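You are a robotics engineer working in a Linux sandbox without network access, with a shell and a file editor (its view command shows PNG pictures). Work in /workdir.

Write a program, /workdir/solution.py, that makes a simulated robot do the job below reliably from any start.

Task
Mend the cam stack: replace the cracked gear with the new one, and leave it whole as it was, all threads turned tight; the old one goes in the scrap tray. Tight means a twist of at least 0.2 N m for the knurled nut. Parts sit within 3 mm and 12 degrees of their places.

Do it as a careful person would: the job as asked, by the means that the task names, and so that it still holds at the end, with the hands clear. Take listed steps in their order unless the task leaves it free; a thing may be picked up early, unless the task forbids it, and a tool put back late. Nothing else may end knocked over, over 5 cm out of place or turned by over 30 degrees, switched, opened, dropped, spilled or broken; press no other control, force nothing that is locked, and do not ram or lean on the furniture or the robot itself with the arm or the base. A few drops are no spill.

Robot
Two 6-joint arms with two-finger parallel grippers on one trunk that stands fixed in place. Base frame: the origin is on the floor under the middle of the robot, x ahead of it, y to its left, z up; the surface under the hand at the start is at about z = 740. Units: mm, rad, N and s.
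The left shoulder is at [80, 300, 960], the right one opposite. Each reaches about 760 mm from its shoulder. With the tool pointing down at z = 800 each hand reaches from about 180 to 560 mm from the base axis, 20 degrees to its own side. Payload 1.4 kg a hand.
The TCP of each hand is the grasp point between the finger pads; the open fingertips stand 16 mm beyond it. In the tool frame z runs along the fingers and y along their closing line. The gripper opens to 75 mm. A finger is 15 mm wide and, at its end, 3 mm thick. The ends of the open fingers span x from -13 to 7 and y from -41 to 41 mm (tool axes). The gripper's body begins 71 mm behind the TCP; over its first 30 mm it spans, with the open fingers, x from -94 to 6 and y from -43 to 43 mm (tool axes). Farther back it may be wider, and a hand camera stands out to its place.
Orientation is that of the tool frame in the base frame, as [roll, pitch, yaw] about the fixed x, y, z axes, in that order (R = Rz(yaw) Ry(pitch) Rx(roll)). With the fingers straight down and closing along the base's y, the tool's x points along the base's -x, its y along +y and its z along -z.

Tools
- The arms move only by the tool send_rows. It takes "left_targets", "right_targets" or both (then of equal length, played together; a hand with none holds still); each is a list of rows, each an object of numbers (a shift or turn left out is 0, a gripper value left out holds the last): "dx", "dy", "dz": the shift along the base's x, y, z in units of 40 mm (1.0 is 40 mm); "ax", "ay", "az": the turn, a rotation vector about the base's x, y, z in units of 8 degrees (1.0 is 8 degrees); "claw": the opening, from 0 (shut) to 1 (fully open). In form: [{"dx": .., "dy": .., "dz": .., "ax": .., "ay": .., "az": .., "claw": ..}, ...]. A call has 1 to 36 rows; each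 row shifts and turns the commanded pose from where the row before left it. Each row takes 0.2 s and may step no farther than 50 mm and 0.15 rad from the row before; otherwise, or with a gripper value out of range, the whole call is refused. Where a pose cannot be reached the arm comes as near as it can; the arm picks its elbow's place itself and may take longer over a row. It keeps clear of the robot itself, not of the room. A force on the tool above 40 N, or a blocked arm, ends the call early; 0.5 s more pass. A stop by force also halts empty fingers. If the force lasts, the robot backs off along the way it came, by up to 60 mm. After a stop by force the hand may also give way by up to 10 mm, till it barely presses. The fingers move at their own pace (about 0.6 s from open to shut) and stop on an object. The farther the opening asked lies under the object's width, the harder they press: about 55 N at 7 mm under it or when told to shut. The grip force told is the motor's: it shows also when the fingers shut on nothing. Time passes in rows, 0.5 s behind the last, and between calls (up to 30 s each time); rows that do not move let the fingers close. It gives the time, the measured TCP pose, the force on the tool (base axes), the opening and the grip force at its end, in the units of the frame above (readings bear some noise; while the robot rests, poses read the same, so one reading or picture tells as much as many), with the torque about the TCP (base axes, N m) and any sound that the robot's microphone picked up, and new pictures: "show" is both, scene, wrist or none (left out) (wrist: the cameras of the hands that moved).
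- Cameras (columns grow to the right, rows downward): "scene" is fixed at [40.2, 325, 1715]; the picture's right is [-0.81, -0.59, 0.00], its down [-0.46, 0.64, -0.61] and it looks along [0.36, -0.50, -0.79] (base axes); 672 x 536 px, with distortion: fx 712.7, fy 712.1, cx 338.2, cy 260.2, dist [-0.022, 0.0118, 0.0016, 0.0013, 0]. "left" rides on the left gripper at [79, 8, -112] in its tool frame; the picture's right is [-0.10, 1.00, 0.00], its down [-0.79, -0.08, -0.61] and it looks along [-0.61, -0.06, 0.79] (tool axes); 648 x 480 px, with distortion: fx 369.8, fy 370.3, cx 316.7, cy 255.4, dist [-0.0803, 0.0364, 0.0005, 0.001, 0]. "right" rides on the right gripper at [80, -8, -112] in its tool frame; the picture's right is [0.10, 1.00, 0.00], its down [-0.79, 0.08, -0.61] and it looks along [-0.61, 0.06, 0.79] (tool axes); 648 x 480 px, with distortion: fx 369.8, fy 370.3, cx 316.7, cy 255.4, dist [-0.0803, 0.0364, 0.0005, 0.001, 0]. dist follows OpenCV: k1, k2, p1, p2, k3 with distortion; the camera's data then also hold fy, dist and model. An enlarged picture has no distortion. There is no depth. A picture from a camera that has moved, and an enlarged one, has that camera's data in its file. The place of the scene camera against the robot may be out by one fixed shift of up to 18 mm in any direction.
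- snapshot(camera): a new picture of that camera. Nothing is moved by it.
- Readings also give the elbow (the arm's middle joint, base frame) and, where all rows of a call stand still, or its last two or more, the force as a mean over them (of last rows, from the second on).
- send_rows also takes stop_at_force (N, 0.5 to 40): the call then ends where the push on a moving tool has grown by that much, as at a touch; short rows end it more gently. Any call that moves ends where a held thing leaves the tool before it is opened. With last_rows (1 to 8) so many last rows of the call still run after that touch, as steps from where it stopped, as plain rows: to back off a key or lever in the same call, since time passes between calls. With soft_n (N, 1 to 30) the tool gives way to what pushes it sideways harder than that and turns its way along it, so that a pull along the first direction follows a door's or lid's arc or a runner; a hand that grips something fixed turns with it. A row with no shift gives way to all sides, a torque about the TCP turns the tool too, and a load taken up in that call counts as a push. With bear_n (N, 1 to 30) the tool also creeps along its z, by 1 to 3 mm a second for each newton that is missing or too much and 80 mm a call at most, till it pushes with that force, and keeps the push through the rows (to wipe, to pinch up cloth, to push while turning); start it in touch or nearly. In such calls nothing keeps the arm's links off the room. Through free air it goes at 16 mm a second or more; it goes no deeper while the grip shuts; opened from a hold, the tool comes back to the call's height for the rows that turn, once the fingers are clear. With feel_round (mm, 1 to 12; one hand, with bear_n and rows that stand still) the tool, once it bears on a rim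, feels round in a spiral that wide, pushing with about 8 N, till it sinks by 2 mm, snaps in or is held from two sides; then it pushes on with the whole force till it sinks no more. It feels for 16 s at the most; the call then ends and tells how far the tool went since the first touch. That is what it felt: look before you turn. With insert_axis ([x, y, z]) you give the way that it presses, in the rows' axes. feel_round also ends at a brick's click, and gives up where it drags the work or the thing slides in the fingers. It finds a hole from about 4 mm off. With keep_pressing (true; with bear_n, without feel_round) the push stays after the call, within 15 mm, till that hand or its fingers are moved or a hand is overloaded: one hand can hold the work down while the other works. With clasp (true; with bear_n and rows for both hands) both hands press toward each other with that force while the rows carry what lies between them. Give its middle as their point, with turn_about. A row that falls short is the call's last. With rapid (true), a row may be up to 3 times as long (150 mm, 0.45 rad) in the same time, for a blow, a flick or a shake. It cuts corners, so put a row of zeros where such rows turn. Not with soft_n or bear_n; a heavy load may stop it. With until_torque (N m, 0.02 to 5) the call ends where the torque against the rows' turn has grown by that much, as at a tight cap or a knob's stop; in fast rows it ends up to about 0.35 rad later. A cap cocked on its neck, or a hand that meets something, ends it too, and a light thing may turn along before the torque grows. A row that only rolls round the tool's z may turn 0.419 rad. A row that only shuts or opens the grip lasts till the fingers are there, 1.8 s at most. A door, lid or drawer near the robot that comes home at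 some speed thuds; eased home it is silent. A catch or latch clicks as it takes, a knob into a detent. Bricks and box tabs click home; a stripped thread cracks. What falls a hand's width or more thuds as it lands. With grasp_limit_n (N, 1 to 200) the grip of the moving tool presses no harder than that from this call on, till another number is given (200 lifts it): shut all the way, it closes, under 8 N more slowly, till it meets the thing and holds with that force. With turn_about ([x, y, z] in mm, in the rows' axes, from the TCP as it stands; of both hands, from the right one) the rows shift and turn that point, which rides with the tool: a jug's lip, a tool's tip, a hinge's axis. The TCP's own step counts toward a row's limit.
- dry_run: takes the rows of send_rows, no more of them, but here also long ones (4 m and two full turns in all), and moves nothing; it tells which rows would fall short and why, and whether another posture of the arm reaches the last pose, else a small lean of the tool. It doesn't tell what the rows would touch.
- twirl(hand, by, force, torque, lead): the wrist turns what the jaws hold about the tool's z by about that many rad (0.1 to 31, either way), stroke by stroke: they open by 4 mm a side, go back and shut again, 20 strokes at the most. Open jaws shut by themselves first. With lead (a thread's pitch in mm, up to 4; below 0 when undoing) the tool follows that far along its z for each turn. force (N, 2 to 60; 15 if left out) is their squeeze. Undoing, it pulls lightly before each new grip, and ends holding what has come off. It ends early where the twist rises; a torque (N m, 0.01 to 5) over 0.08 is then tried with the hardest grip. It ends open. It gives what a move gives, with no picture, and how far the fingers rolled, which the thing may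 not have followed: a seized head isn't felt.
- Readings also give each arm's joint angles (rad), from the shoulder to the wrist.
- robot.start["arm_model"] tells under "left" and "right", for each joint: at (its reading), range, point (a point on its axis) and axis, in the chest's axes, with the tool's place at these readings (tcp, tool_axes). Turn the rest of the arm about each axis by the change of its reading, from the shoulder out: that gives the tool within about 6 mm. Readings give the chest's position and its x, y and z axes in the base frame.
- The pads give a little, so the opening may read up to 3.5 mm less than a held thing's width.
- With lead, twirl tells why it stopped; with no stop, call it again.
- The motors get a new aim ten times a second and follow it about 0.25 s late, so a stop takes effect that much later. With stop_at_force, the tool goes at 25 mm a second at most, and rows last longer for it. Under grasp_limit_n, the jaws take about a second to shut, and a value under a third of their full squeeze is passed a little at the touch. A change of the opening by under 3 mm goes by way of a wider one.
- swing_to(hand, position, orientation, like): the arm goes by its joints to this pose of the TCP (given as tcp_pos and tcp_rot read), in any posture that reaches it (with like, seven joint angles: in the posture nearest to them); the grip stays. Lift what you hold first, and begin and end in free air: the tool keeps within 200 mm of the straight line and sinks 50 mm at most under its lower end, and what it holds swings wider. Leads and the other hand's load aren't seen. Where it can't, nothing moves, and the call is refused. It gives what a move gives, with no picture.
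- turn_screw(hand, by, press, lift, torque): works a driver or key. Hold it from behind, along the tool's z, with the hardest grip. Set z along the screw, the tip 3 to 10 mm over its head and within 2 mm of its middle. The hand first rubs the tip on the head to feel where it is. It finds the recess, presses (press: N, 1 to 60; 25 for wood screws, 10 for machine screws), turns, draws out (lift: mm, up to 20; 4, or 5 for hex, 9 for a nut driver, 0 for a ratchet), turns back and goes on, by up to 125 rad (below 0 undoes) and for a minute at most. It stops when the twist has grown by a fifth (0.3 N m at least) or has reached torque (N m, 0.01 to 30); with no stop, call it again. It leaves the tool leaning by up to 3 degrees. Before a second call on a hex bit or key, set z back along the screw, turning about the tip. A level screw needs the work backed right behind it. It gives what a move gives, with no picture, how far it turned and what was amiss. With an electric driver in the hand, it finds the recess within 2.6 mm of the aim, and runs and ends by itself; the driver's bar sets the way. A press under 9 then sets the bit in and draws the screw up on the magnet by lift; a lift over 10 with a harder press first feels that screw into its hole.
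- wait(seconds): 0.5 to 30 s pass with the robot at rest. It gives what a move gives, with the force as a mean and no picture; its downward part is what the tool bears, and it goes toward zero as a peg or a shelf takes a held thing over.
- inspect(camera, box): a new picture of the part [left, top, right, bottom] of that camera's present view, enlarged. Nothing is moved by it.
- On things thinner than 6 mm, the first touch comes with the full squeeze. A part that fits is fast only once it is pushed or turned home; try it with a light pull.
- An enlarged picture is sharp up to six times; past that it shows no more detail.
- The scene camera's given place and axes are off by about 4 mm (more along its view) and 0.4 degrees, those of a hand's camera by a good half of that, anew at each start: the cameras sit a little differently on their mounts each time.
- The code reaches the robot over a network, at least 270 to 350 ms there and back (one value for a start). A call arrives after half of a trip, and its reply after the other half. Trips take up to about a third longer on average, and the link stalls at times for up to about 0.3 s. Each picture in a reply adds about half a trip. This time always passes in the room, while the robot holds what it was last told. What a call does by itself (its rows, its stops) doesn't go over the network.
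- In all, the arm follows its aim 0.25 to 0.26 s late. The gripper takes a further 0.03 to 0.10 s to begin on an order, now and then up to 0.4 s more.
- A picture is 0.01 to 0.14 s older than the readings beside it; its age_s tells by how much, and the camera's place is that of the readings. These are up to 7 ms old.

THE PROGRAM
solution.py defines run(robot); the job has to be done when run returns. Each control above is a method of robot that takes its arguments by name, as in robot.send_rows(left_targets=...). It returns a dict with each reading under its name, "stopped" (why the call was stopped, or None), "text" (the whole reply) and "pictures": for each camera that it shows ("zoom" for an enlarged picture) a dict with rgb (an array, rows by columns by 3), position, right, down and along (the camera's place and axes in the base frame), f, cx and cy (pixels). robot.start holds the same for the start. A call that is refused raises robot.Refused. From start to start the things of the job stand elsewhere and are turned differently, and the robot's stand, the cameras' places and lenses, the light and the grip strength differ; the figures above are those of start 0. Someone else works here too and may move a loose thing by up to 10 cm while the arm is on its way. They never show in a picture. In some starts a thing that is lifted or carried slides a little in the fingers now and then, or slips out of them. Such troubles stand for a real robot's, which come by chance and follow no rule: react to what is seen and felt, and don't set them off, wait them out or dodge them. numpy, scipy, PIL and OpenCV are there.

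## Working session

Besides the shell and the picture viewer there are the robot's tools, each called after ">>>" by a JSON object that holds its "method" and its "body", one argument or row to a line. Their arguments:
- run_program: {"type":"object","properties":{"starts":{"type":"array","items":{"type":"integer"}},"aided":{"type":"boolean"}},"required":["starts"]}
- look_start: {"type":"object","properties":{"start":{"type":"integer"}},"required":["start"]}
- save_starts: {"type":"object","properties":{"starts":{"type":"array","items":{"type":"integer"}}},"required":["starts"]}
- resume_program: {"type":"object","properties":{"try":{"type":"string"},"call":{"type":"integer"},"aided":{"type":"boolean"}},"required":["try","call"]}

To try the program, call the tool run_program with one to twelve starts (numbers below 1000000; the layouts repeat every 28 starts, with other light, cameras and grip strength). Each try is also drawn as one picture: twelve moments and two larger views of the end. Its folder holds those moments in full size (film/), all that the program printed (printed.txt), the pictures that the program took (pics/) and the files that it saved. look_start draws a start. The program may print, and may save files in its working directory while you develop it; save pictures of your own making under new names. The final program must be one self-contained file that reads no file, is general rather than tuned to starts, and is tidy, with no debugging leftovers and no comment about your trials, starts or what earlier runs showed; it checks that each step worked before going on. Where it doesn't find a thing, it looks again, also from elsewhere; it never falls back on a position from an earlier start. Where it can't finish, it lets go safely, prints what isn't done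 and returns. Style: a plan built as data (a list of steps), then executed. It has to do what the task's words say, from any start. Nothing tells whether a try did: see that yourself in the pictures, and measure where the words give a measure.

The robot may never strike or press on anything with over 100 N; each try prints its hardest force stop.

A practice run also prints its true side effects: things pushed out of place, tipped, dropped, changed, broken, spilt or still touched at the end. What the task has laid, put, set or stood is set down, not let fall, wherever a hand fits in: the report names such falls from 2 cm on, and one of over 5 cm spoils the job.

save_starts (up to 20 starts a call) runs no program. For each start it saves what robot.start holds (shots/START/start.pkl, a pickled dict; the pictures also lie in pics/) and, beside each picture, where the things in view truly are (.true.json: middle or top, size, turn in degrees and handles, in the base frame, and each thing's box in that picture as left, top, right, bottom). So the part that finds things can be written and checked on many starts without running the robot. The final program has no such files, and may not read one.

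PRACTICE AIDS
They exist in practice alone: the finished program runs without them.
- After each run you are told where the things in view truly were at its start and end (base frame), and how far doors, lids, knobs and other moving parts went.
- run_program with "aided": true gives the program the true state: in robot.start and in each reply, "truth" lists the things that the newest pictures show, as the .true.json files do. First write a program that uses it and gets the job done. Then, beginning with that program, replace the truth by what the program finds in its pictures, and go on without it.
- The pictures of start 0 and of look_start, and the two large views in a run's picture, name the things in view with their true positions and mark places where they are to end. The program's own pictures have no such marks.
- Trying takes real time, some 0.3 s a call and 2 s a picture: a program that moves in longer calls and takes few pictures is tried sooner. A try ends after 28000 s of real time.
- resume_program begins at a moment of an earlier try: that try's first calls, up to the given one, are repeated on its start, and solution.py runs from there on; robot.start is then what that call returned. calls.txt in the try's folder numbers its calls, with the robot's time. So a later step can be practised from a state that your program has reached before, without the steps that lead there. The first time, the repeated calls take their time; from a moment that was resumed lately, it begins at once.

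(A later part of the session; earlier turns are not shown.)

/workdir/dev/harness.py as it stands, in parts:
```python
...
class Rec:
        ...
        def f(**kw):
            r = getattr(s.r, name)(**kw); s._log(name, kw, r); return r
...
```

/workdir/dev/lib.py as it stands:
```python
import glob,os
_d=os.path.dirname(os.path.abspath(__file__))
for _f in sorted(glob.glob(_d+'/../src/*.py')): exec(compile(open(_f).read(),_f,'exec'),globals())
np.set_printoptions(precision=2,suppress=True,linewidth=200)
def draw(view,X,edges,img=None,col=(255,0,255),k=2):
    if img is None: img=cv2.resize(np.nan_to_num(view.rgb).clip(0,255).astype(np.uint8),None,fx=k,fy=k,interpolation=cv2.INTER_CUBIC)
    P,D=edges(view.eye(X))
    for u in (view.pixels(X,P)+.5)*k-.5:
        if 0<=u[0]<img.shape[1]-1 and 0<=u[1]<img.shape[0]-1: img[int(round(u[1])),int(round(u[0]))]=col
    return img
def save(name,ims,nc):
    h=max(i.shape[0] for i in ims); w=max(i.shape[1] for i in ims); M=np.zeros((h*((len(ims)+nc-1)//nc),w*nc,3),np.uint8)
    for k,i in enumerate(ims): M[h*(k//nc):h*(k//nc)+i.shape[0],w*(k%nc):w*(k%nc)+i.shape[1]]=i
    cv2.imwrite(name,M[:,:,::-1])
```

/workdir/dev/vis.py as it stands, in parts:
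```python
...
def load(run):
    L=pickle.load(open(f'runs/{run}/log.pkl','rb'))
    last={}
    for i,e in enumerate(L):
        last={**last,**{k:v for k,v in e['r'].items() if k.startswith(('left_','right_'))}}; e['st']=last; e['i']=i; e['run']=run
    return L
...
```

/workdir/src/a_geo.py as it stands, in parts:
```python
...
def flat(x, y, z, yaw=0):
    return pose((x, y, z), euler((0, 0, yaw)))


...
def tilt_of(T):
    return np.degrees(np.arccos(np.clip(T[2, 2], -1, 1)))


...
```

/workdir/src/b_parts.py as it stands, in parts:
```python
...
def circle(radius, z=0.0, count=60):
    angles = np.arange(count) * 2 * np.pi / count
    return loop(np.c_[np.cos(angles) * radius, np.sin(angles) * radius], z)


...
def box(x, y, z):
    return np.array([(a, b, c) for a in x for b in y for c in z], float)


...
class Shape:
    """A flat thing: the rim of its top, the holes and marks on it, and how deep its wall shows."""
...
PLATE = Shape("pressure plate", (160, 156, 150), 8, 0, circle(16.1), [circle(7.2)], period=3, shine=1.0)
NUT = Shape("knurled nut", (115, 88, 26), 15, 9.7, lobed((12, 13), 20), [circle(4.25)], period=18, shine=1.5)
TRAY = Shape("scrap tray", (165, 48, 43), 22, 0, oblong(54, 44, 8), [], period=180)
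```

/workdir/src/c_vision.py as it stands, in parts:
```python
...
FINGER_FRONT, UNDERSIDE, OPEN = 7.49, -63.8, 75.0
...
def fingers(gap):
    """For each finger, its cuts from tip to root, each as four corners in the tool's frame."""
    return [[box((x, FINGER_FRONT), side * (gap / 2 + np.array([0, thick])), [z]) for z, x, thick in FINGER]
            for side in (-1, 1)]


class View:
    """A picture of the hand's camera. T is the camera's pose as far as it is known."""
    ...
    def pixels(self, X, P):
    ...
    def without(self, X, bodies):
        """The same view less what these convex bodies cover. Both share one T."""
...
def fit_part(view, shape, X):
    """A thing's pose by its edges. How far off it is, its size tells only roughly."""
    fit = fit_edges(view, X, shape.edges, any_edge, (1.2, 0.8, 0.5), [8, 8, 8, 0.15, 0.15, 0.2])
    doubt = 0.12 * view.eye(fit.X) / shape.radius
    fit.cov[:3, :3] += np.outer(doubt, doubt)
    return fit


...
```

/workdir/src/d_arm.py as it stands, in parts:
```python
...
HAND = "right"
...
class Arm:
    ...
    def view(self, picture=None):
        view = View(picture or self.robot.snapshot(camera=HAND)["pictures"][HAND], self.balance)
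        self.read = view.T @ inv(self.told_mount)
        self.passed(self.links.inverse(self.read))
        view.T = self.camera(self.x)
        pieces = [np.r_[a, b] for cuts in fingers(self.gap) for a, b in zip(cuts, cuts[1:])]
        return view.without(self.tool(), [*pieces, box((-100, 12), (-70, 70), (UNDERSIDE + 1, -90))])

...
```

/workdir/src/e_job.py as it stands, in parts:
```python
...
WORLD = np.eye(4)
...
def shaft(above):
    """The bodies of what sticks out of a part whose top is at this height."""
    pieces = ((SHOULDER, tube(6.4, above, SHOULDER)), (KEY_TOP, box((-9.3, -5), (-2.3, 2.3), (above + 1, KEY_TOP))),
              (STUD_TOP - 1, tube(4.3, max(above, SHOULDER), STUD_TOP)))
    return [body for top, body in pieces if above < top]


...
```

>>> {"method": "run_program", "body": {
  "starts": [0,5],
  "aided": true
}}

```text
start 0: the program ran to its end; ended at 121 s after 92 calls; force stops 0; side effects: none; picture: runs/011_start0/film.png
truly, at the start (base frame, mm): new gear middle [368.0, -72.0, 748.0], turned 138.0 degrees; pattern cam middle [464.0, -130.0, 795.0], turned -90.0 degrees; pattern cam middle [464.0, -131.0, 805.0], turned -90.0 degrees; pattern cam middle [464.0, -130.0, 815.0], turned -90.0 degrees; pattern cam middle [464.0, -130.0, 825.0], turned -90.0 degrees; pattern cam middle [464.0, -130.0, 835.0], turned -90.0 degrees; pattern cam middle [464.0, -131.0, 845.0], turned -90.0 degrees; pressure plate middle [464.0, -130.0, 854.0], turned -90.0 degrees; knurled nut middle [464.0, -130.0, 865.0], turned -90.0 degrees; cracked gear middle [464.0, -130.0, 782.0], turned -90.0 degrees; scrap top [488.0, 38.0, 744.0], turned -65.0 degrees; top end bell middle [449.0, 250.0, 764.0], turned -90.0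 degrees; thick washer middle [419.0, 143.0, 744.0], turned -90.0 degrees; thick washer middle [474.0, 143.0, 744.0], turned -90.0 degrees; thumb nut middle [549.0, 310.0, 747.0], turned -90.0 degrees; thumb nut middle [549.0, 250.0, 747.0], turned -90.0 degrees
truly, at the end (base frame, mm): new gear middle [368.0, -72.0, 748.0], turned 138.0 degrees; pattern cam middle [464.0, -130.0, 795.0], turned -90.0 degrees; pattern cam middle [464.0, -131.0, 805.0], turned -90.0 degrees; pattern cam middle [464.0, -130.0, 815.0], turned -90.0 degrees; pattern cam middle [464.0, -130.0, 825.0], turned -90.0 degrees; pattern cam middle [464.0, -130.0, 835.0], turned -90.0 degrees; pattern cam middle [464.0, -131.0, 845.0], turned -90.0 degrees; pressure plate middle [464.0, -130.0, 854.0], turned -90.0 degrees; knurled nut middle [464.0, -130.0, 865.0], turned -90.0 degrees; cracked gear middle [464.0, -130.0, 782.0], turned -90.0 degrees; scrap top [488.0, 38.0, 744.0], turned -65.0 degrees; scrap tray middle [488.0, 38.0, 751.0], turned -65.0 degrees; thick washer middle [419.0, 143.0, 744.0], turned -90.0 degrees; top end bell middle [449.0, 250.0, 764.0], turned -90.0 degrees; thick washer middle [474.0, 143.0, 744.0], turned -90.0 degrees; brush cartridge middle [549.0, 135.0, 750.0], turned -90.0 degrees
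The cam stack is mended.
END t 121 wall 108

start 5: the program ran to its end; ended at 127 s after 92 calls; force stops 0; side effects: none; picture: runs/011_start5/film.png
truly, at the start (base frame, mm): new gear middle [316.0, 49.0, 748.0], turned 124.0 degrees; pattern cam middle [464.0, -80.0, 795.0], turned -90.0 degrees; pattern cam middle [464.0, -81.0, 805.0], turned -90.0 degrees; pattern cam middle [464.0, -80.0, 815.0], turned -90.0 degrees; pattern cam middle [464.0, -80.0, 825.0], turned -90.0 degrees; pattern cam middle [464.0, -80.0, 835.0], turned -90.0 degrees; pattern cam middle [464.0, -81.0, 845.0], turned -90.0 degrees; pressure plate middle [464.0, -80.0, 854.0], turned -90.0 degrees; knurled nut middle [464.0, -80.0, 865.0], turned -90.0 degrees; cracked gear middle [464.0, -80.0, 782.0], turned -90.0 degrees; scrap top [532.0, 90.0, 744.0], turned -116.0 degrees; top end bell middle [449.0, 300.0, 764.0], turned -90.0 degrees; thick washer middle [419.0, 193.0, 744.0], turned -90.0 degrees; thick washer middle [474.0, 193.0, 744.0], turned -90.0 degrees; thumb nut middle [549.0, 300.0, 747.0], turned -90.0 degrees; brush cartridge middle [549.0, 240.0, 750.0], turned -90.0 degrees
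truly, at the end (base frame, mm): new gear middle [316.0, 49.0, 748.0], turned 124.0 degrees; pattern cam middle [464.0, -80.0, 795.0], turned -90.0 degrees; pattern cam middle [464.0, -81.0, 805.0], turned -90.0 degrees; pattern cam middle [464.0, -80.0, 815.0], turned -90.0 degrees; pattern cam middle [464.0, -80.0, 825.0], turned -90.0 degrees; pattern cam middle [464.0, -80.0, 835.0], turned -90.0 degrees; pattern cam middle [464.0, -81.0, 845.0], turned -90.0 degrees; pressure plate middle [464.0, -80.0, 854.0], turned -90.0 degrees; knurled nut middle [464.0, -80.0, 865.0], turned -90.0 degrees; cracked gear middle [464.0, -80.0, 782.0], turned -90.0 degrees; scrap top [532.0, 90.0, 744.0], turned -116.0 degrees; scrap tray middle [532.0, 90.0, 751.0], turned -116.0 degrees; top end bell middle [449.0, 300.0, 764.0], turned -90.0 degrees; thick washer middle [419.0, 193.0, 744.0], turned -90.0 degrees; thick washer middle [474.0, 193.0, 744.0], turned -90.0 degrees; brush cartridge middle [549.0, 185.0, 750.0], turned -90.0 degrees
The cam stack is mended.
END t 127 wall 110
```

```bash
cd /workdir && for s in 0 5; do grep '^ P' runs/011_start$s/out.txt; echo; done
```

```text
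 P (0, 0, 0) 1 1 [ 1.8  0.5 -1.3] [-0.  5. -2. -5.  3.  5.] [ 1.8  0.5 -1.4] [ 1.7  0.4 -1.4]
 P (0, 0, -2) 1 1 [ 0.1 -0.2 -3.1] [-0.  7.  3. -5.  2.  5.]
 P (0, 0, -2) 1 1 [-0.4 -0.4 -4. ] [ 0.  6.  8. -9.  2.  5.]
 P (0, 0, -2) 1 1 [-0.1 -0.4 -2.7] [ 0.  8. -0.  0.  3.  6.]
 P (0, 0, -2) 1 1 [ 0.4 -0.3 -2.6] [-0. 10. -3.  1.  3.  5.]
 P (0, 0, -2) 1 1 [ 0.2 -0.2 -2.2] [ 0.  5.  2. -3.  2.  5.]
 P (0, 0, -2) 1 1 [ 0.5 -0.1 -2.1] [-0.  6. -0. -2.  2.  5.]
 P (0, 0, -2) 1 1 [ 0.3  0.  -2.9] [ 1.  9. -0. -3.  3.  6.] [ 0.3  0.  -2.8]
 P (0, 0, 2) 1 1 [ 0.1  0.4 -0.9] [ 2.  7. -6.  5.  2.  5.]
 P (0, 0, 2) 1 1 [0.8 0.5 0.7] [ 1.  3. -8.  6.  2.  5.]
 P (0, 0, 2) 1 1 [ 0.8 -0.1  0.6] [-1.  2. -6.  5.  2.  4.]
 P (0, 0, 2) 1 1 [1.5 0.4 2.4] [ -0.   0. -10.   8.   3.   6.]
 P (0, 0, 2) 1 1 [1.6 0.2 2.7] [-1. -2. -9.  7.  2.  4.]
 P (0, 0, 2) 1 1 [1.5 0.3 3.7] [ -1.  -3. -11.  10.   2.   5.]
 P (0, 0, 2) 1 1 [1.8 0.5 3.4] [-0. -3. -9.  6.  3.  5.] [1.7 0.5 3.3]
 P (0, 0, -2) 1 1 [1.3 0.7 1.4] [ 1. -0. -6.  2.  2.  4.]
 P (0, 0, -2) 1 1 [ 0.7 -0.3 -0.4] [-1.  1.  0. -2.  1.  3.]
 P (0, 0, -2) 1 1 [ 0.5 -0.2 -1.6] [-0.  4.  2. -4.  2.  4.]
 P (0, 0, -2) 1 1 [-0.2 -0.3 -2.9] [ 1.  6.  3. -4.  3.  4.]
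 P (0, 0, -2) 1 1 [-0.7 -0.7 -3.3] [ 1.  5.  7. -6.  3.  4.]
 P (0, 0, -2) 1 1 [-0.1 -0.3 -2.8] [ 1.  7.  2. -3.  3.  4.]
 P (0, 0, -2) 1 1 [ 0.2 -0.2 -2.5] [ 0.  8. -0. -2.  3.  3.] [ 0.2 -0.2 -2.4]
 P (0, 0, 2) 1 1 [ 0.7  0.  -0.6] [-1.  6. -6.  4.  1.  4.]
 P (0, 0, 2) 1 1 [1.2 0.6 1. ] [ 0.  4. -9.  6.  2.  5.]
 P (0, 0, 2) 1 1 [1.6 0.5 1.8] [-0.  1. -9.  6.  3.  4.]
 P (0, 0, 2) 1 1 [1.4 0.4 2.4] [-0. -2. -8.  5.  2.  3.]
 P (0, 0, 2) 1 1 [1.5 0.6 3.1] [-0. -2. -9.  7.  2.  3.]
 P (0, 0, 2) 1 1 [1.6 1.  3.2] [  1.  -2. -10.   6.   2.   4.]
 P (0, 0, 2) 1 1 [1.8 0.9 3.6] [  1.  -4. -10.   6.   3.   3.] [1.7 0.8 3.6]
 P (0, 0, -20) 2 1 [ 0.5 -0.8 -4.5] [-2. 13.  1. -5.  2.  2.] [ 0.5 -0.7 -4.3] [ 0.5 -0.7 -4.3]
 P (0, 0, 20) 2 1 [1.3 0.7 3.6] [ 1. -5. -7.  5.  3.  4.] [1.3 0.7 3.6] [1.2 0.7 3.5]
 P (0, 0, -20) 2 1 [-1.  -0.7 -3.4] [ 1.  7.  4. -2.  2.  2.] [-0.9 -0.7 -3.3] [-0.9 -0.6 -3.2]
 P (0, 0, 20) 2 1 [1.1 1.  3.2] [ 2. -7. -4.  1.  2.  2.] [1.1 0.9 3.2] [1.  0.9 3.1]
 P (0, 0, -20) 8 1 [ 0.1  0.3 -3.4] [ 1. 10.  0. -5.  2.  2.] [ 0.2  0.3 -3.4]
 P (0, 0, 20) 8 1 [1.1 0.9 3.4] [ 2. -5. -6.  4.  3.  3.] [1.  0.8 3.3]
 P (0, 0, -20) 8 1 [ 0.1 -0.4 -2.3] [ 0.  5.  3. -5.  3.  1.] [ 0.2 -0.3 -2.2]
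 P (0, 0, 20) 8 1 [1.2 0.7 3.8] [ 1. -5. -8.  7.  3.  2.] [1.2 0.7 3.8]
 P (0, 0, -8) 1 1 [-0.3 -0.3 -1.5] [ 1.  2.  3. -3.  4.  2.] [-0.3 -0.2 -1.4]
 P (0, 0, 8) 1 1 [1.5 0.  3.2] [-1. -4. -7.  6.  3.  3.] [1.2 0.5 3.3]
 P (0, 0, -8) 1 1 [-0.6 -0.3 -1.9] [ 1.  4.  2. -1.  2.  2.] [-0.6 -0.3 -1.8]
 P (0, 0, 8) 1 1 [1.6 0.9 3.2] [ 0. -3. -8.  4.  2.  2.] [1.6 0.8 3.2]
 P (-1, 0, 0) 1 1 [0.8 0.4 2. ] [ 1. -3. -4.  3.  2.  4.]
 P (-1, 0, 0) 1 1 [-0.1  0.2  2.1] [ 1. -6. -0.  2.  2.  3.]
 P (-1, 0, 0) 1 1 [-0.7  0.2  1.5] [ 3. -6.  2.  2.  3.  5.]
 P (-1, 0, 0) 1 1 [-0.2  0.9  1.9] [ 4. -6.  1. -0.  4.  5.]
 P (-1, 0, 0) 1 1 [-1.2  0.9  1.9] [ 5. -9.  5. -1.  4.  7.]
 P (-1, 0, 0) 1 1 [-0.5  0.5  1.9] [ 3. -9.  4. -2.  3.  6.]
 P (-1, 0, 0) 1 1 [-0.5  0.9  1.2] [ 4. -7.  5. -4.  3.  5.]
 P (1, 0, 0) 1 1 [0.4 1.2 1.2] [ 4. -4.  0. -3.  3.  5.]
 P (1, 0, 0) 1 1 [1.4 1.1 1.2] [ 2. -1. -4. -2.  3.  3.]
 P (1, 0, 0) 1 1 [2.2 1.2 1.2] [ 1.  3. -9.  1.  4.  3.]
 P (1, 0, 0) 1 1 [ 1.3  0.4 -0.1] [ 0.  5. -7.  2.  3.  1.]
 P (1, 0, 0) 1 1 [ 0.7 -0.1 -0.6] [ 0.  5. -4.  2.  4.  0.]
 P (1, 0, 0) 1 1 [ 0.7 -0.3 -0.5] [-0.  4. -4.  2.  4. -0.]
 P (1, 0, 0) 1 1 [ 1.  -0.3 -0.5] [-1.  4. -3. -0.  3. -1.]
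 P (0, -1, 0) 1 1 [ 0.6 -0.3 -0.4] [-0.  2. -1. -0.  3. -1.]
 P (0, -1, 0) 1 1 [ 0.1 -0.8 -0.3] [-1. -0.  2. -1.  3. -1.]
 P (0, -1, 0) 1 1 [ 0.1 -1.8 -0.4] [-3. -2.  5. -3.  3. -4.]
 P (0, -1, 0) 1 1 [ 0.1 -1.4 -0.3] [-2. -2.  4. -2.  3. -3.]
 P (0, -1, 0) 1 1 [ 0.7 -0.8  0.7] [-2. -4.  3. -4.  2. -3.]
 P (0, -1, 0) 1 1 [ 0.5 -0.6  1.1] [-1. -6.  3. -4.  1. -2.]
 P (0, -1, 0) 1 1 [ 0.5 -1.5  1.1] [-4. -7.  6. -5.  1. -4.]
 P (0, 1, 0) 1 1 [ 0.5 -0.5  1.1] [-1. -5.  3. -4.  1. -2.]
 P (0, 1, 0) 1 1 [0.6 0.5 1.1] [ 1. -3. -0. -2.  1.  0.]
 P (0, 1, 0) 1 1 [0.7 1.2 1.2] [ 2. -2. -3. -1.  2.  2.]
 P (0, 1, 0) 1 1 [1.4 1.3 1. ] [ 2.  1. -5. -1.  2.  3.]
 P (0, 1, 0) 1 1 [1.5 1.9 1. ] [ 3.  3. -8.  0.  2.  4.]
 P (0, 1, 0) 1 1 [ 0.2  1.8 -0.2] [ 4.  4. -4.  1.  2.  7.]
 P (0, 1, 0) 1 1 [ 0.6  1.8 -0.3] [ 4.  7. -8.  3.  2.  7.]

 P (0, 0, 0) 1 1 [-1.1  0.5 -2.7] [ 4.  3.  7. -5.  4. 13.] [-1.   0.5 -2.7] [-1.   0.5 -2.7]
 P (0, 0, -2) 1 1 [-1.6  0.3 -3.5] [ 4.  2. 11. -8.  4. 13.]
 P (0, 0, -2) 1 1 [-0.8  0.5 -2.5] [ 3.  2.  8. -7.  3. 12.]
 P (0, 0, -2) 1 1 [-1.  -0.2 -2.9] [ 3.  4.  7. -4.  4. 10.]
 P (0, 0, -2) 1 1 [-0.9 -0.1 -2.1] [ 2.  2.  6. -4.  4. 11.]
 P (0, 0, -2) 1 1 [-0.4 -0.  -2.1] [ 2.  3.  4. -3.  4. 11.]
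 P (0, 0, -2) 1 1 [-0.8 -0.2 -2. ] [ 2.  2.  6. -3.  4. 11.]
 P (0, 0, -2) 1 1 [-0.1  0.2 -2.2] [ 1.  3.  4. -5.  3. 10.] [ 0.   0.2 -2.2]
 P (0, 0, 2) 1 1 [-0.1  0.2 -0.3] [ 1.  1. -0.  2.  3. 10.]
 P (0, 0, 2) 1 1 [0.4 0.4 1.1] [ 2.  0. -5.  5.  4. 10.]
 P (0, 0, 2) 1 1 [0.1 0.3 1.5] [ 2. -3. -2.  4.  3. 10.]
 P (0, 0, 2) 1 1 [0.5 0.5 2.6] [ 2. -5. -4.  4.  4.  4.]
 P (0, 0, 2) 1 1 [1.1 1.3 4.2] [  3.  -5. -10.   8.   4.   4.]
 P (0, 0, 2) 1 1 [0.5 0.7 2.6] [ 3. -3. -7.  7.  5.  5.]
 P (0, 0, 2) 1 1 [0.3 0.7 3.6] [ 3. -6. -6.  8.  4.  4.] [0.3 0.7 3.5]
 P (0, 0, -2) 1 1 [0.  0.6 1.5] [ 3. -4. -1.  2.  5.  5.]
 P (0, 0, -2) 1 1 [-0.1 -0.5 -0. ] [ 1.  0. -1.  3.  5.  5.]
 P (0, 0, -2) 1 1 [-0.5 -0.1 -0.5] [3. 1. 1. 1. 5. 4.]
 P (0, 0, -2) 1 1 [-0.6  0.1 -1.5] [ 2.  2.  3. -2.  3.  4.]
 P (0, 0, -2) 1 1 [ 0.3  0.4 -1.3] [ 3.  5. -2. -1.  5.  4.]
 P (0, 0, -2) 1 1 [-0.6 -0.  -2.3] [3. 6. 0. 0. 5. 5.]
 P (0, 0, -2) 1 1 [-0.2  0.1 -3.1] [ 2.  9.  0. -2.  5.  5.] [-0.2  0.1 -3.1]
 P (0, 0, 2) 1 1 [ 0.   0.3 -1. ] [ 2.  5. -3.  2.  3.  4.]
 P (0, 0, 2) 1 1 [0.7 0.7 0.5] [ 3.  5. -9.  7.  5.  4.]
 P (0, 0, 2) 1 1 [0.2 0.8 1.1] [ 3.  2. -7.  7.  5.  5.]
 P (0, 0, 2) 1 1 [0.2 0.7 1.7] [ 3. -0. -6.  7.  4.  4.]
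 P (0, 0, 2) 1 1 [1.  0.7 2.7] [ 2. -3. -7.  5.  4.  4.]
 P (0, 0, 2) 1 1 [0.2 0.7 2.6] [ 3. -5. -3.  4.  4.  3.]
 P (0, 0, 2) 1 1 [0.4 0.7 4. ] [ 3. -6. -8.  9.  4.  5.] [0.4 0.6 3.9]
 P (0, 0, -20) 2 1 [-1.1 -0.4 -2.3] [ 2.  4.  5. -2.  4.  3.] [-1.  -0.4 -2.2] [-1.  -0.3 -2.2]
 P (0, 0, 20) 2 1 [1.5 0.7 3.8] [ 2. -5. -9.  6.  5.  4.] [1.2 1.1 3.7] [1.2 1.  3.6]
 P (0, 0, -20) 2 1 [-0.7 -0.4 -2.6] [ 2.  5.  4. -3.  4.  2.] [-0.6 -0.4 -2.5] [-0.6 -0.4 -2.5]
 P (0, 0, 20) 2 1 [0.7 0.2 3.6] [ 1. -6. -7.  7.  4.  2.] [0.7 0.2 3.5] [0.6 0.2 3.5]
 P (0, 0, -20) 8 1 [-1.1 -0.3 -1.9] [3. 4. 2. 1. 5. 3.] [-1.  -0.3 -1.9]
 P (0, 0, 20) 8 1 [1.3 0.8 4. ] [ 2. -6. -9.  7.  5.  2.] [1.3 0.8 4. ]
 P (0, 0, -20) 8 1 [-0.3 -0.1 -3. ] [ 2.  7.  2. -4.  4.  2.] [-0.3 -0.1 -3. ]
 P (0, 0, 20) 8 1 [1.1 0.5 3.6] [ 1. -4. -9.  8.  4.  2.] [1.1 0.6 3.8]
 P (0, 0, -8) 1 1 [-0.8 -0.7 -1.7] [ 1.  2.  4. -2.  4.  1.] [-0.7 -0.7 -1.7]
 P (0, 0, 8) 1 1 [1.2 1.  3.9] [ 2. -6. -8.  6.  4.  2.] [1.2 1.  3.8]
 P (0, 0, -8) 1 1 [-1.  -0.6 -2.1] [ 2.  3.  5. -2.  4.  3.] [-1.  -0.6 -2. ]
 P (0, 0, 8) 1 1 [2.2 1.2 3.9] [  2.  -3. -12.   7.   5.   3.] [2.1 1.3 4. ]
 P (-1, 0, 0) 1 1 [1.  1.2 3.9] [ 3. -6. -7.  6.  5.  5.]
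 P (-1, 0, 0) 1 1 [0.  0.7 2.9] [ 3. -6. -4.  5.  3.  3.]
 P (-1, 0, 0) 1 1 [-0.8  0.1  2. ] [ 4. -6. -0.  5.  6.  5.]
 P (-1, 0, 0) 1 1 [-1.8  0.1  2. ] [ 5. -9.  4.  4.  6.  6.]
 P (-1, 0, 0) 1 1 [-0.9  0.5  2.1] [ 5. -7.  1.  3.  5.  5.]
 P (-1, 0, 0) 1 1 [-1.5  0.1  1.4] [ 5. -7.  4.  2.  6.  6.]
 P (-1, 0, 0) 1 1 [-0.3  0.7  1.8] [ 4. -4. -1.  3.  5.  7.]
 P (1, 0, 0) 1 1 [0.5 0.8 1.8] [ 3. -3. -3.  1.  4.  3.]
 P (1, 0, 0) 1 1 [1.4 0.9 1.7] [ 2. -0. -6.  2.  4.  2.]
 P (1, 0, 0) 1 1 [2.3 0.9 1.7] [  1.   4. -13.   5.   5.   1.]
 P (1, 0, 0) 1 1 [ 0.7  0.1 -0.1] [ 1.  4. -6.  3.  5.  1.]
 P (1, 0, 0) 1 1 [ 1.7  0.1 -0.1] [ -0.   7. -10.   4.   5.  -2.]
 P (1, 0, 0) 1 1 [ 1.1 -0.4 -0.6] [-1.  7. -8.  5.  3. -2.]
 P (1, 0, 0) 1 1 [ 1.1 -0.5  0.2] [ -1.   6. -10.   8.   3.  -1.]
 P (0, -1, 0) 1 1 [ 0.9 -1.2  0.2] [-3.  3. -4.  4.  3. -3.]
 P (0, -1, 0) 1 1 [-0.1 -1.2  0.1] [-1. -0.  0.  3.  3. -2.]
 P (0, -1, 0) 1 1 [ 0.  -2.1  0.3] [-4. -2.  2.  2.  3. -4.]
 P (0, -1, 0) 1 1 [ 0.  -1.6  0.4] [-2. -4.  3. -0.  4. -5.]
 P (0, -1, 0) 1 1 [ 0.1 -1.1  1.3] [-2. -6.  3. -1.  2. -5.]
 P (0, -1, 0) 1 1 [ 0.6 -0.9  1.7] [-2. -4. -1.  2.  2. -3.]
 P (0, -1, 0) 1 1 [ 0.4 -1.1  2.3] [-1. -8.  2.  0.  3. -5.]
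 P (0, 1, 0) 1 1 [ 0.4 -0.   2.3] [ 1. -6. -1.  1.  3. -2.]
 P (0, 1, 0) 1 1 [0.7 0.5 2.3] [ 2. -4. -4.  3.  4.  0.]
 P (0, 1, 0) 1 1 [1.  1.1 2.1] [ 3. -2. -6.  3.  4.  3.]
 P (0, 1, 0) 1 1 [0.9 0.9 1.6] [  2.   2. -10.   7.   4.   3.]
 P (0, 1, 0) 1 1 [0.  1.  0.5] [ 3.  2. -5.  4.  2.  3.]
 P (0, 1, 0) 1 1 [-0.1  0.7  0.1] [ 3.  3. -5.  5.  3.  3.]
 P (0, 1, 0) 1 1 [-0.1  1.6 -0. ] [ 5.  5. -8.  6.  3.  5.]
```

```bash
cd /workdir && cat >> dev/lib.py <<'E'
import pickle
def logof(run): return pickle.load(open(_d+'/../runs/%s/log.pkl'%run,'rb'))
def viewof(run,k,L=None,bare=False):
    L=L or logof(run); e=L[k]; p=dict(e['r']['pictures'][HAND]); p['rgb']=cv2.imread(_d+'/../runs/%s/i%04d.png'%(run,k))[:,:,::-1]
    v=View(p,e['balance']); v.T=e['cam'].copy()
    if bare: return v
    pieces=[np.r_[a,b] for cuts in fingers(e['gap']) for a,b in zip(cuts,cuts[1:])]
    return v.without(e['tool'],[*pieces,box((-100,12),(-70,70),(UNDERSIDE+1,-90))])
def crop(view,X,edges,half=80,k=4,col=(255,0,255),more=()):
    im=draw(view,X,edges,None,col,k)
    for X2,e2,c2 in more: im=draw(view,X2,e2,im,c2,k)
    u=view.pixels(X,np.zeros((1,3)))[0].round().astype(int); im=np.pad(im,((half*k,)*2,(half*k,)*2,(0,0)))
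    return im[u[1]*k:(u[1]+2*half)*k,u[0]*k:(u[0]+2*half)*k]
E
cat > v1.py <<'E'
import sys; sys.path.insert(0,'dev')
from lib import *
run='010_start0'; L=logof(run); ims=[]
for k in (94,99,117,140):
    v=viewof(run,k,L,True); ims.append(crop(v,flat(0,0,858),PLATE.edges))
for k in (7,24): 
    v=viewof(run,k,L,True); ims.append(crop(v,flat(0,0,872.5),NUT.edges))
save('tmp/m.png',ims,3)
E
python3 v1.py
```

```text
(no output)
```

View /workdir/tmp/m.png

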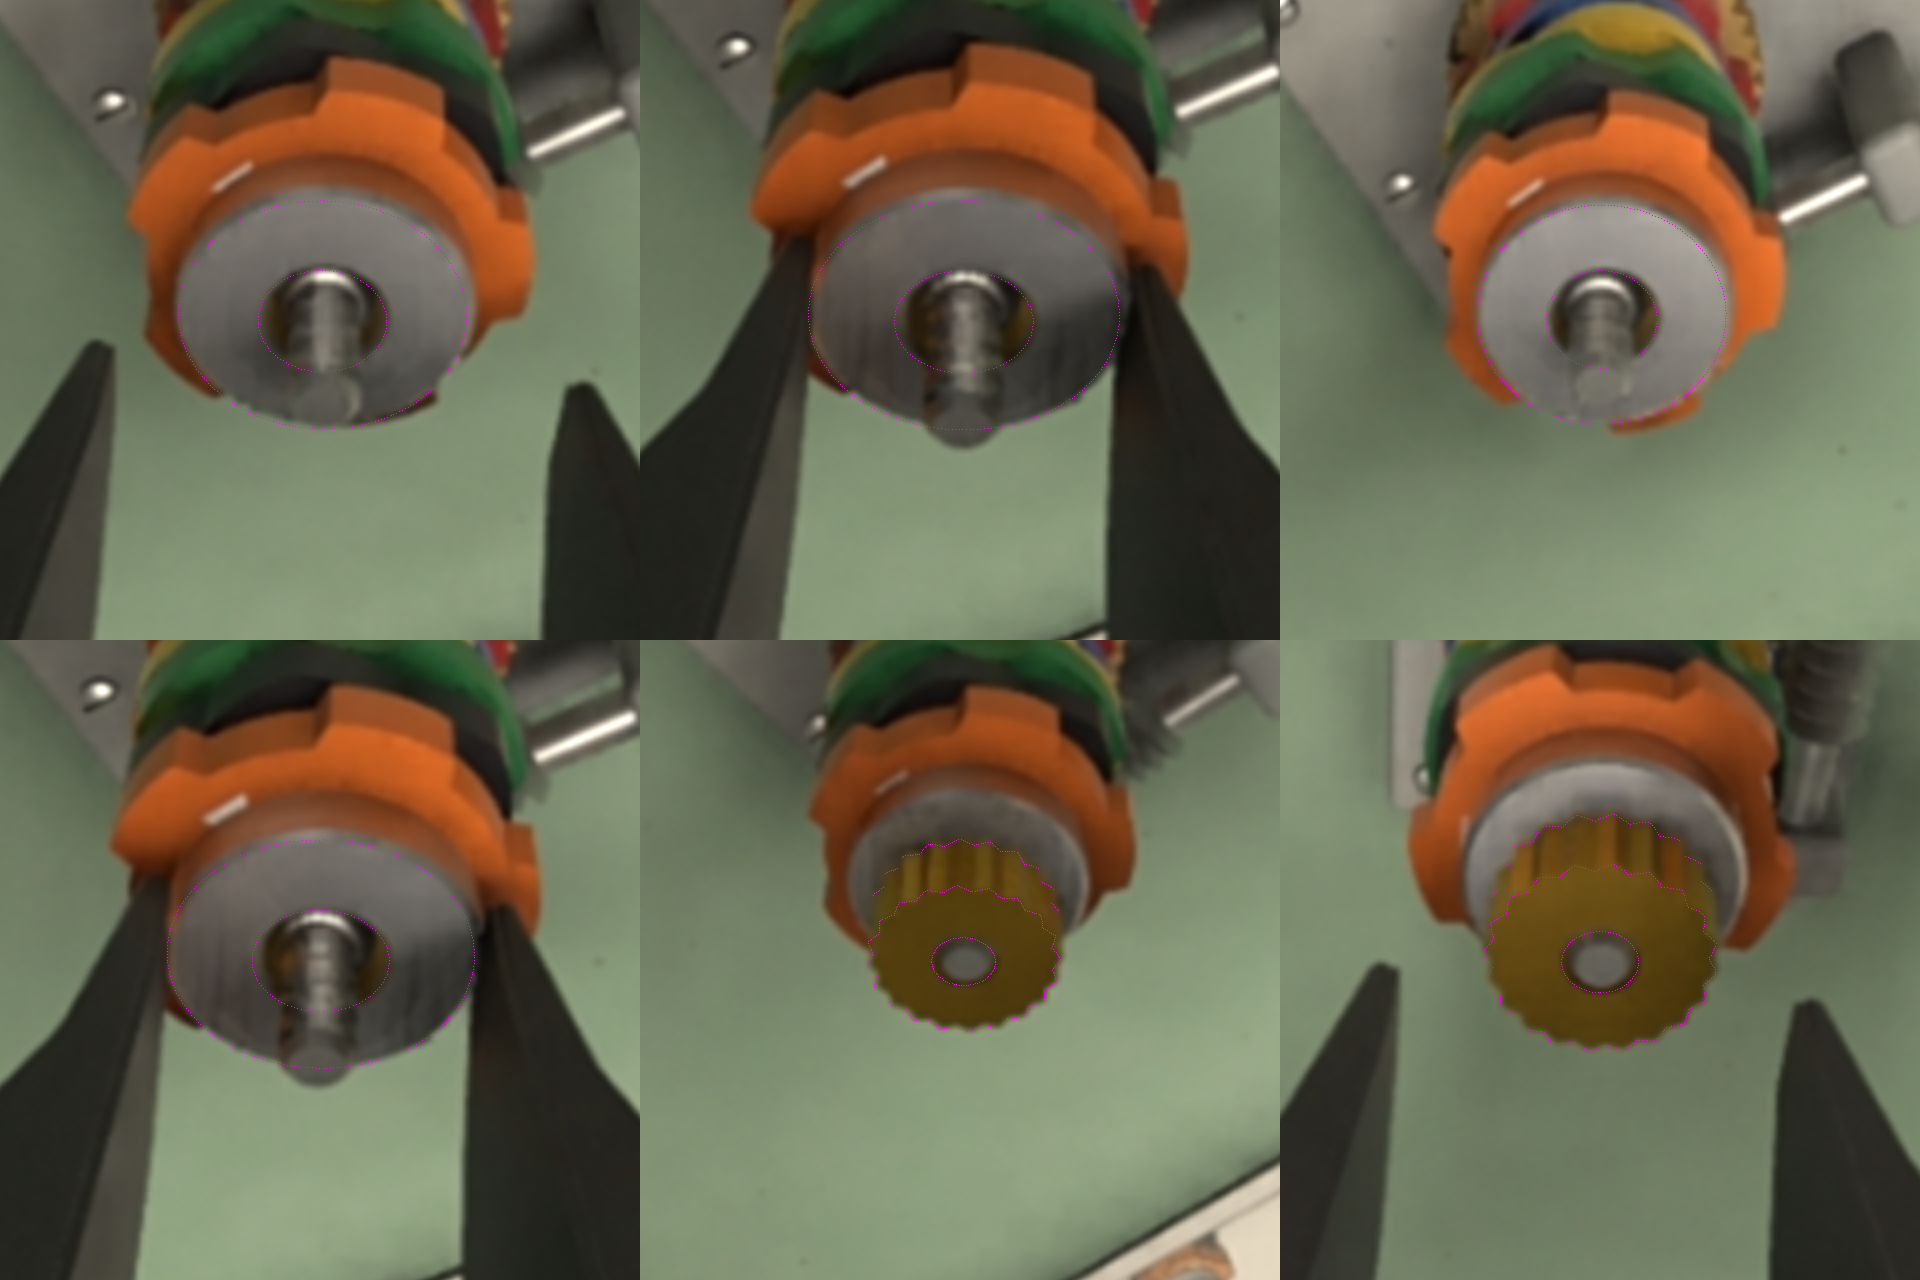

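```bash
cd /workdir && cat > v2.py <<'E'
import sys; sys.path.insert(0,'dev')
from lib import *
run='010_start0'; L=logof(run); ims=[]
V=[viewof(run,k,L).without(WORLD,shaft(858)) for k in (94,99,103,117,120,132,135,140)]
for R,z,r,zh in ((16.1,0,7.2,0),(17,-1,7.2,0),(16.8,-1,7.2,0),(16.6,-1,7.2,0),(16.6,-1,7,-.3),(16.6,-.8,6.8,-.5),(16.8,-1.2,7,-.3),(16.7,-1.2,7,0)):
    s=Shape('p',PLATE.colour,8,0,circle(R,z),[circle(r,zh)],period=3,shine=1.0)
    F=[fit_part(v,s,flat(0,0,858)) for v in V]
    print(R,z,r,zh,'z',np.array([f.X[2,3]-858 for f in F]).round(1),'share',np.array([f.share for f in F]).round(2),'tilt',np.array([tilt_of(f.X) for f in F]).round(1))
X=flat(488-464,38+130,762,-65)
v=viewof(run,21,L,True); ims.append(crop(v,X,TRAY.edges,130,3))
run='010_start5'; L=logof(run)
X=flat(532-464,90+80,762,-116)
v=viewof(run,18,L,True); ims.append(crop(v,X,TRAY.edges,130,3))
save('tmp/m.png',ims,2)
E
python3 v2.py
```

```text
16.1 0 7.2 0 z [ 3.9  1.5  4.   2.   3.6  2.4  3.6 -1.3] share [0.64 0.55 0.54 0.75 0.67 0.74 0.6  0.54] tilt [2.3 1.8 3.4 0.8 2.3 1.8 2.8 0.8]
17 -1 7.2 0 z [-0.9 -0.9 -0.6 -4.1 -0.9 -2.9 -0.4 -3.2] share [0.73 0.78 0.75 0.71 0.71 0.81 0.71 0.71] tilt [1.3 0.7 0.7 0.7 1.3 2.3 1.4 0.8]
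16.8 -1 7.2 0 z [ 0.4  0.2  0.9 -2.3  1.2 -1.2  0.7 -2.7] share [0.69 0.73 0.72 0.79 0.61 0.81 0.65 0.61] tilt [1.3 0.7 0.9 0.7 3.6 2.2 1.  1.3]
16.6 -1 7.2 0 z [ 3.2  1.1  2.2 -0.6  2.7  0.7  2.  -2.9] share [0.61 0.75 0.59 0.84 0.6  0.81 0.64 0.65] tilt [3.1 0.6 0.8 0.5 3.2 2.3 1.1 2.3]
16.6 -1 7 -0.3 z [ 3.   1.9  3.4  0.1  2.7  1.   2.4 -2.3] share [0.64 0.77 0.56 0.77 0.64 0.81 0.68 0.6 ] tilt [3.3 0.8 2.9 0.9 3.3 2.3 1.1 1.9]
16.6 -0.8 6.8 -0.5 z [ 3.3  2.   3.4  0.9  2.8  1.8  3.4 -5.2] share [0.66 0.72 0.59 0.75 0.7  0.82 0.62 0.62] tilt [3.4 1.  3.4 0.4 3.3 2.4 2.8 4. ]
16.8 -1.2 7 -0.3 z [ 1.2  1.   1.4 -1.4  1.  -0.5  1.4 -1.9] share [0.73 0.73 0.75 0.66 0.66 0.81 0.73 0.72] tilt [1.4 0.7 0.6 0.6 0.8 2.3 1.2 1.2]
16.7 -1.2 7 0 z [ 2.1  1.3  2.  -0.5  2.5  0.5  2.1 -1. ] share [0.77 0.76 0.69 0.73 0.62 0.8  0.72 0.66] tilt [1.3 0.3 0.3 0.7 3.8 2.2 0.9 1.3]
```

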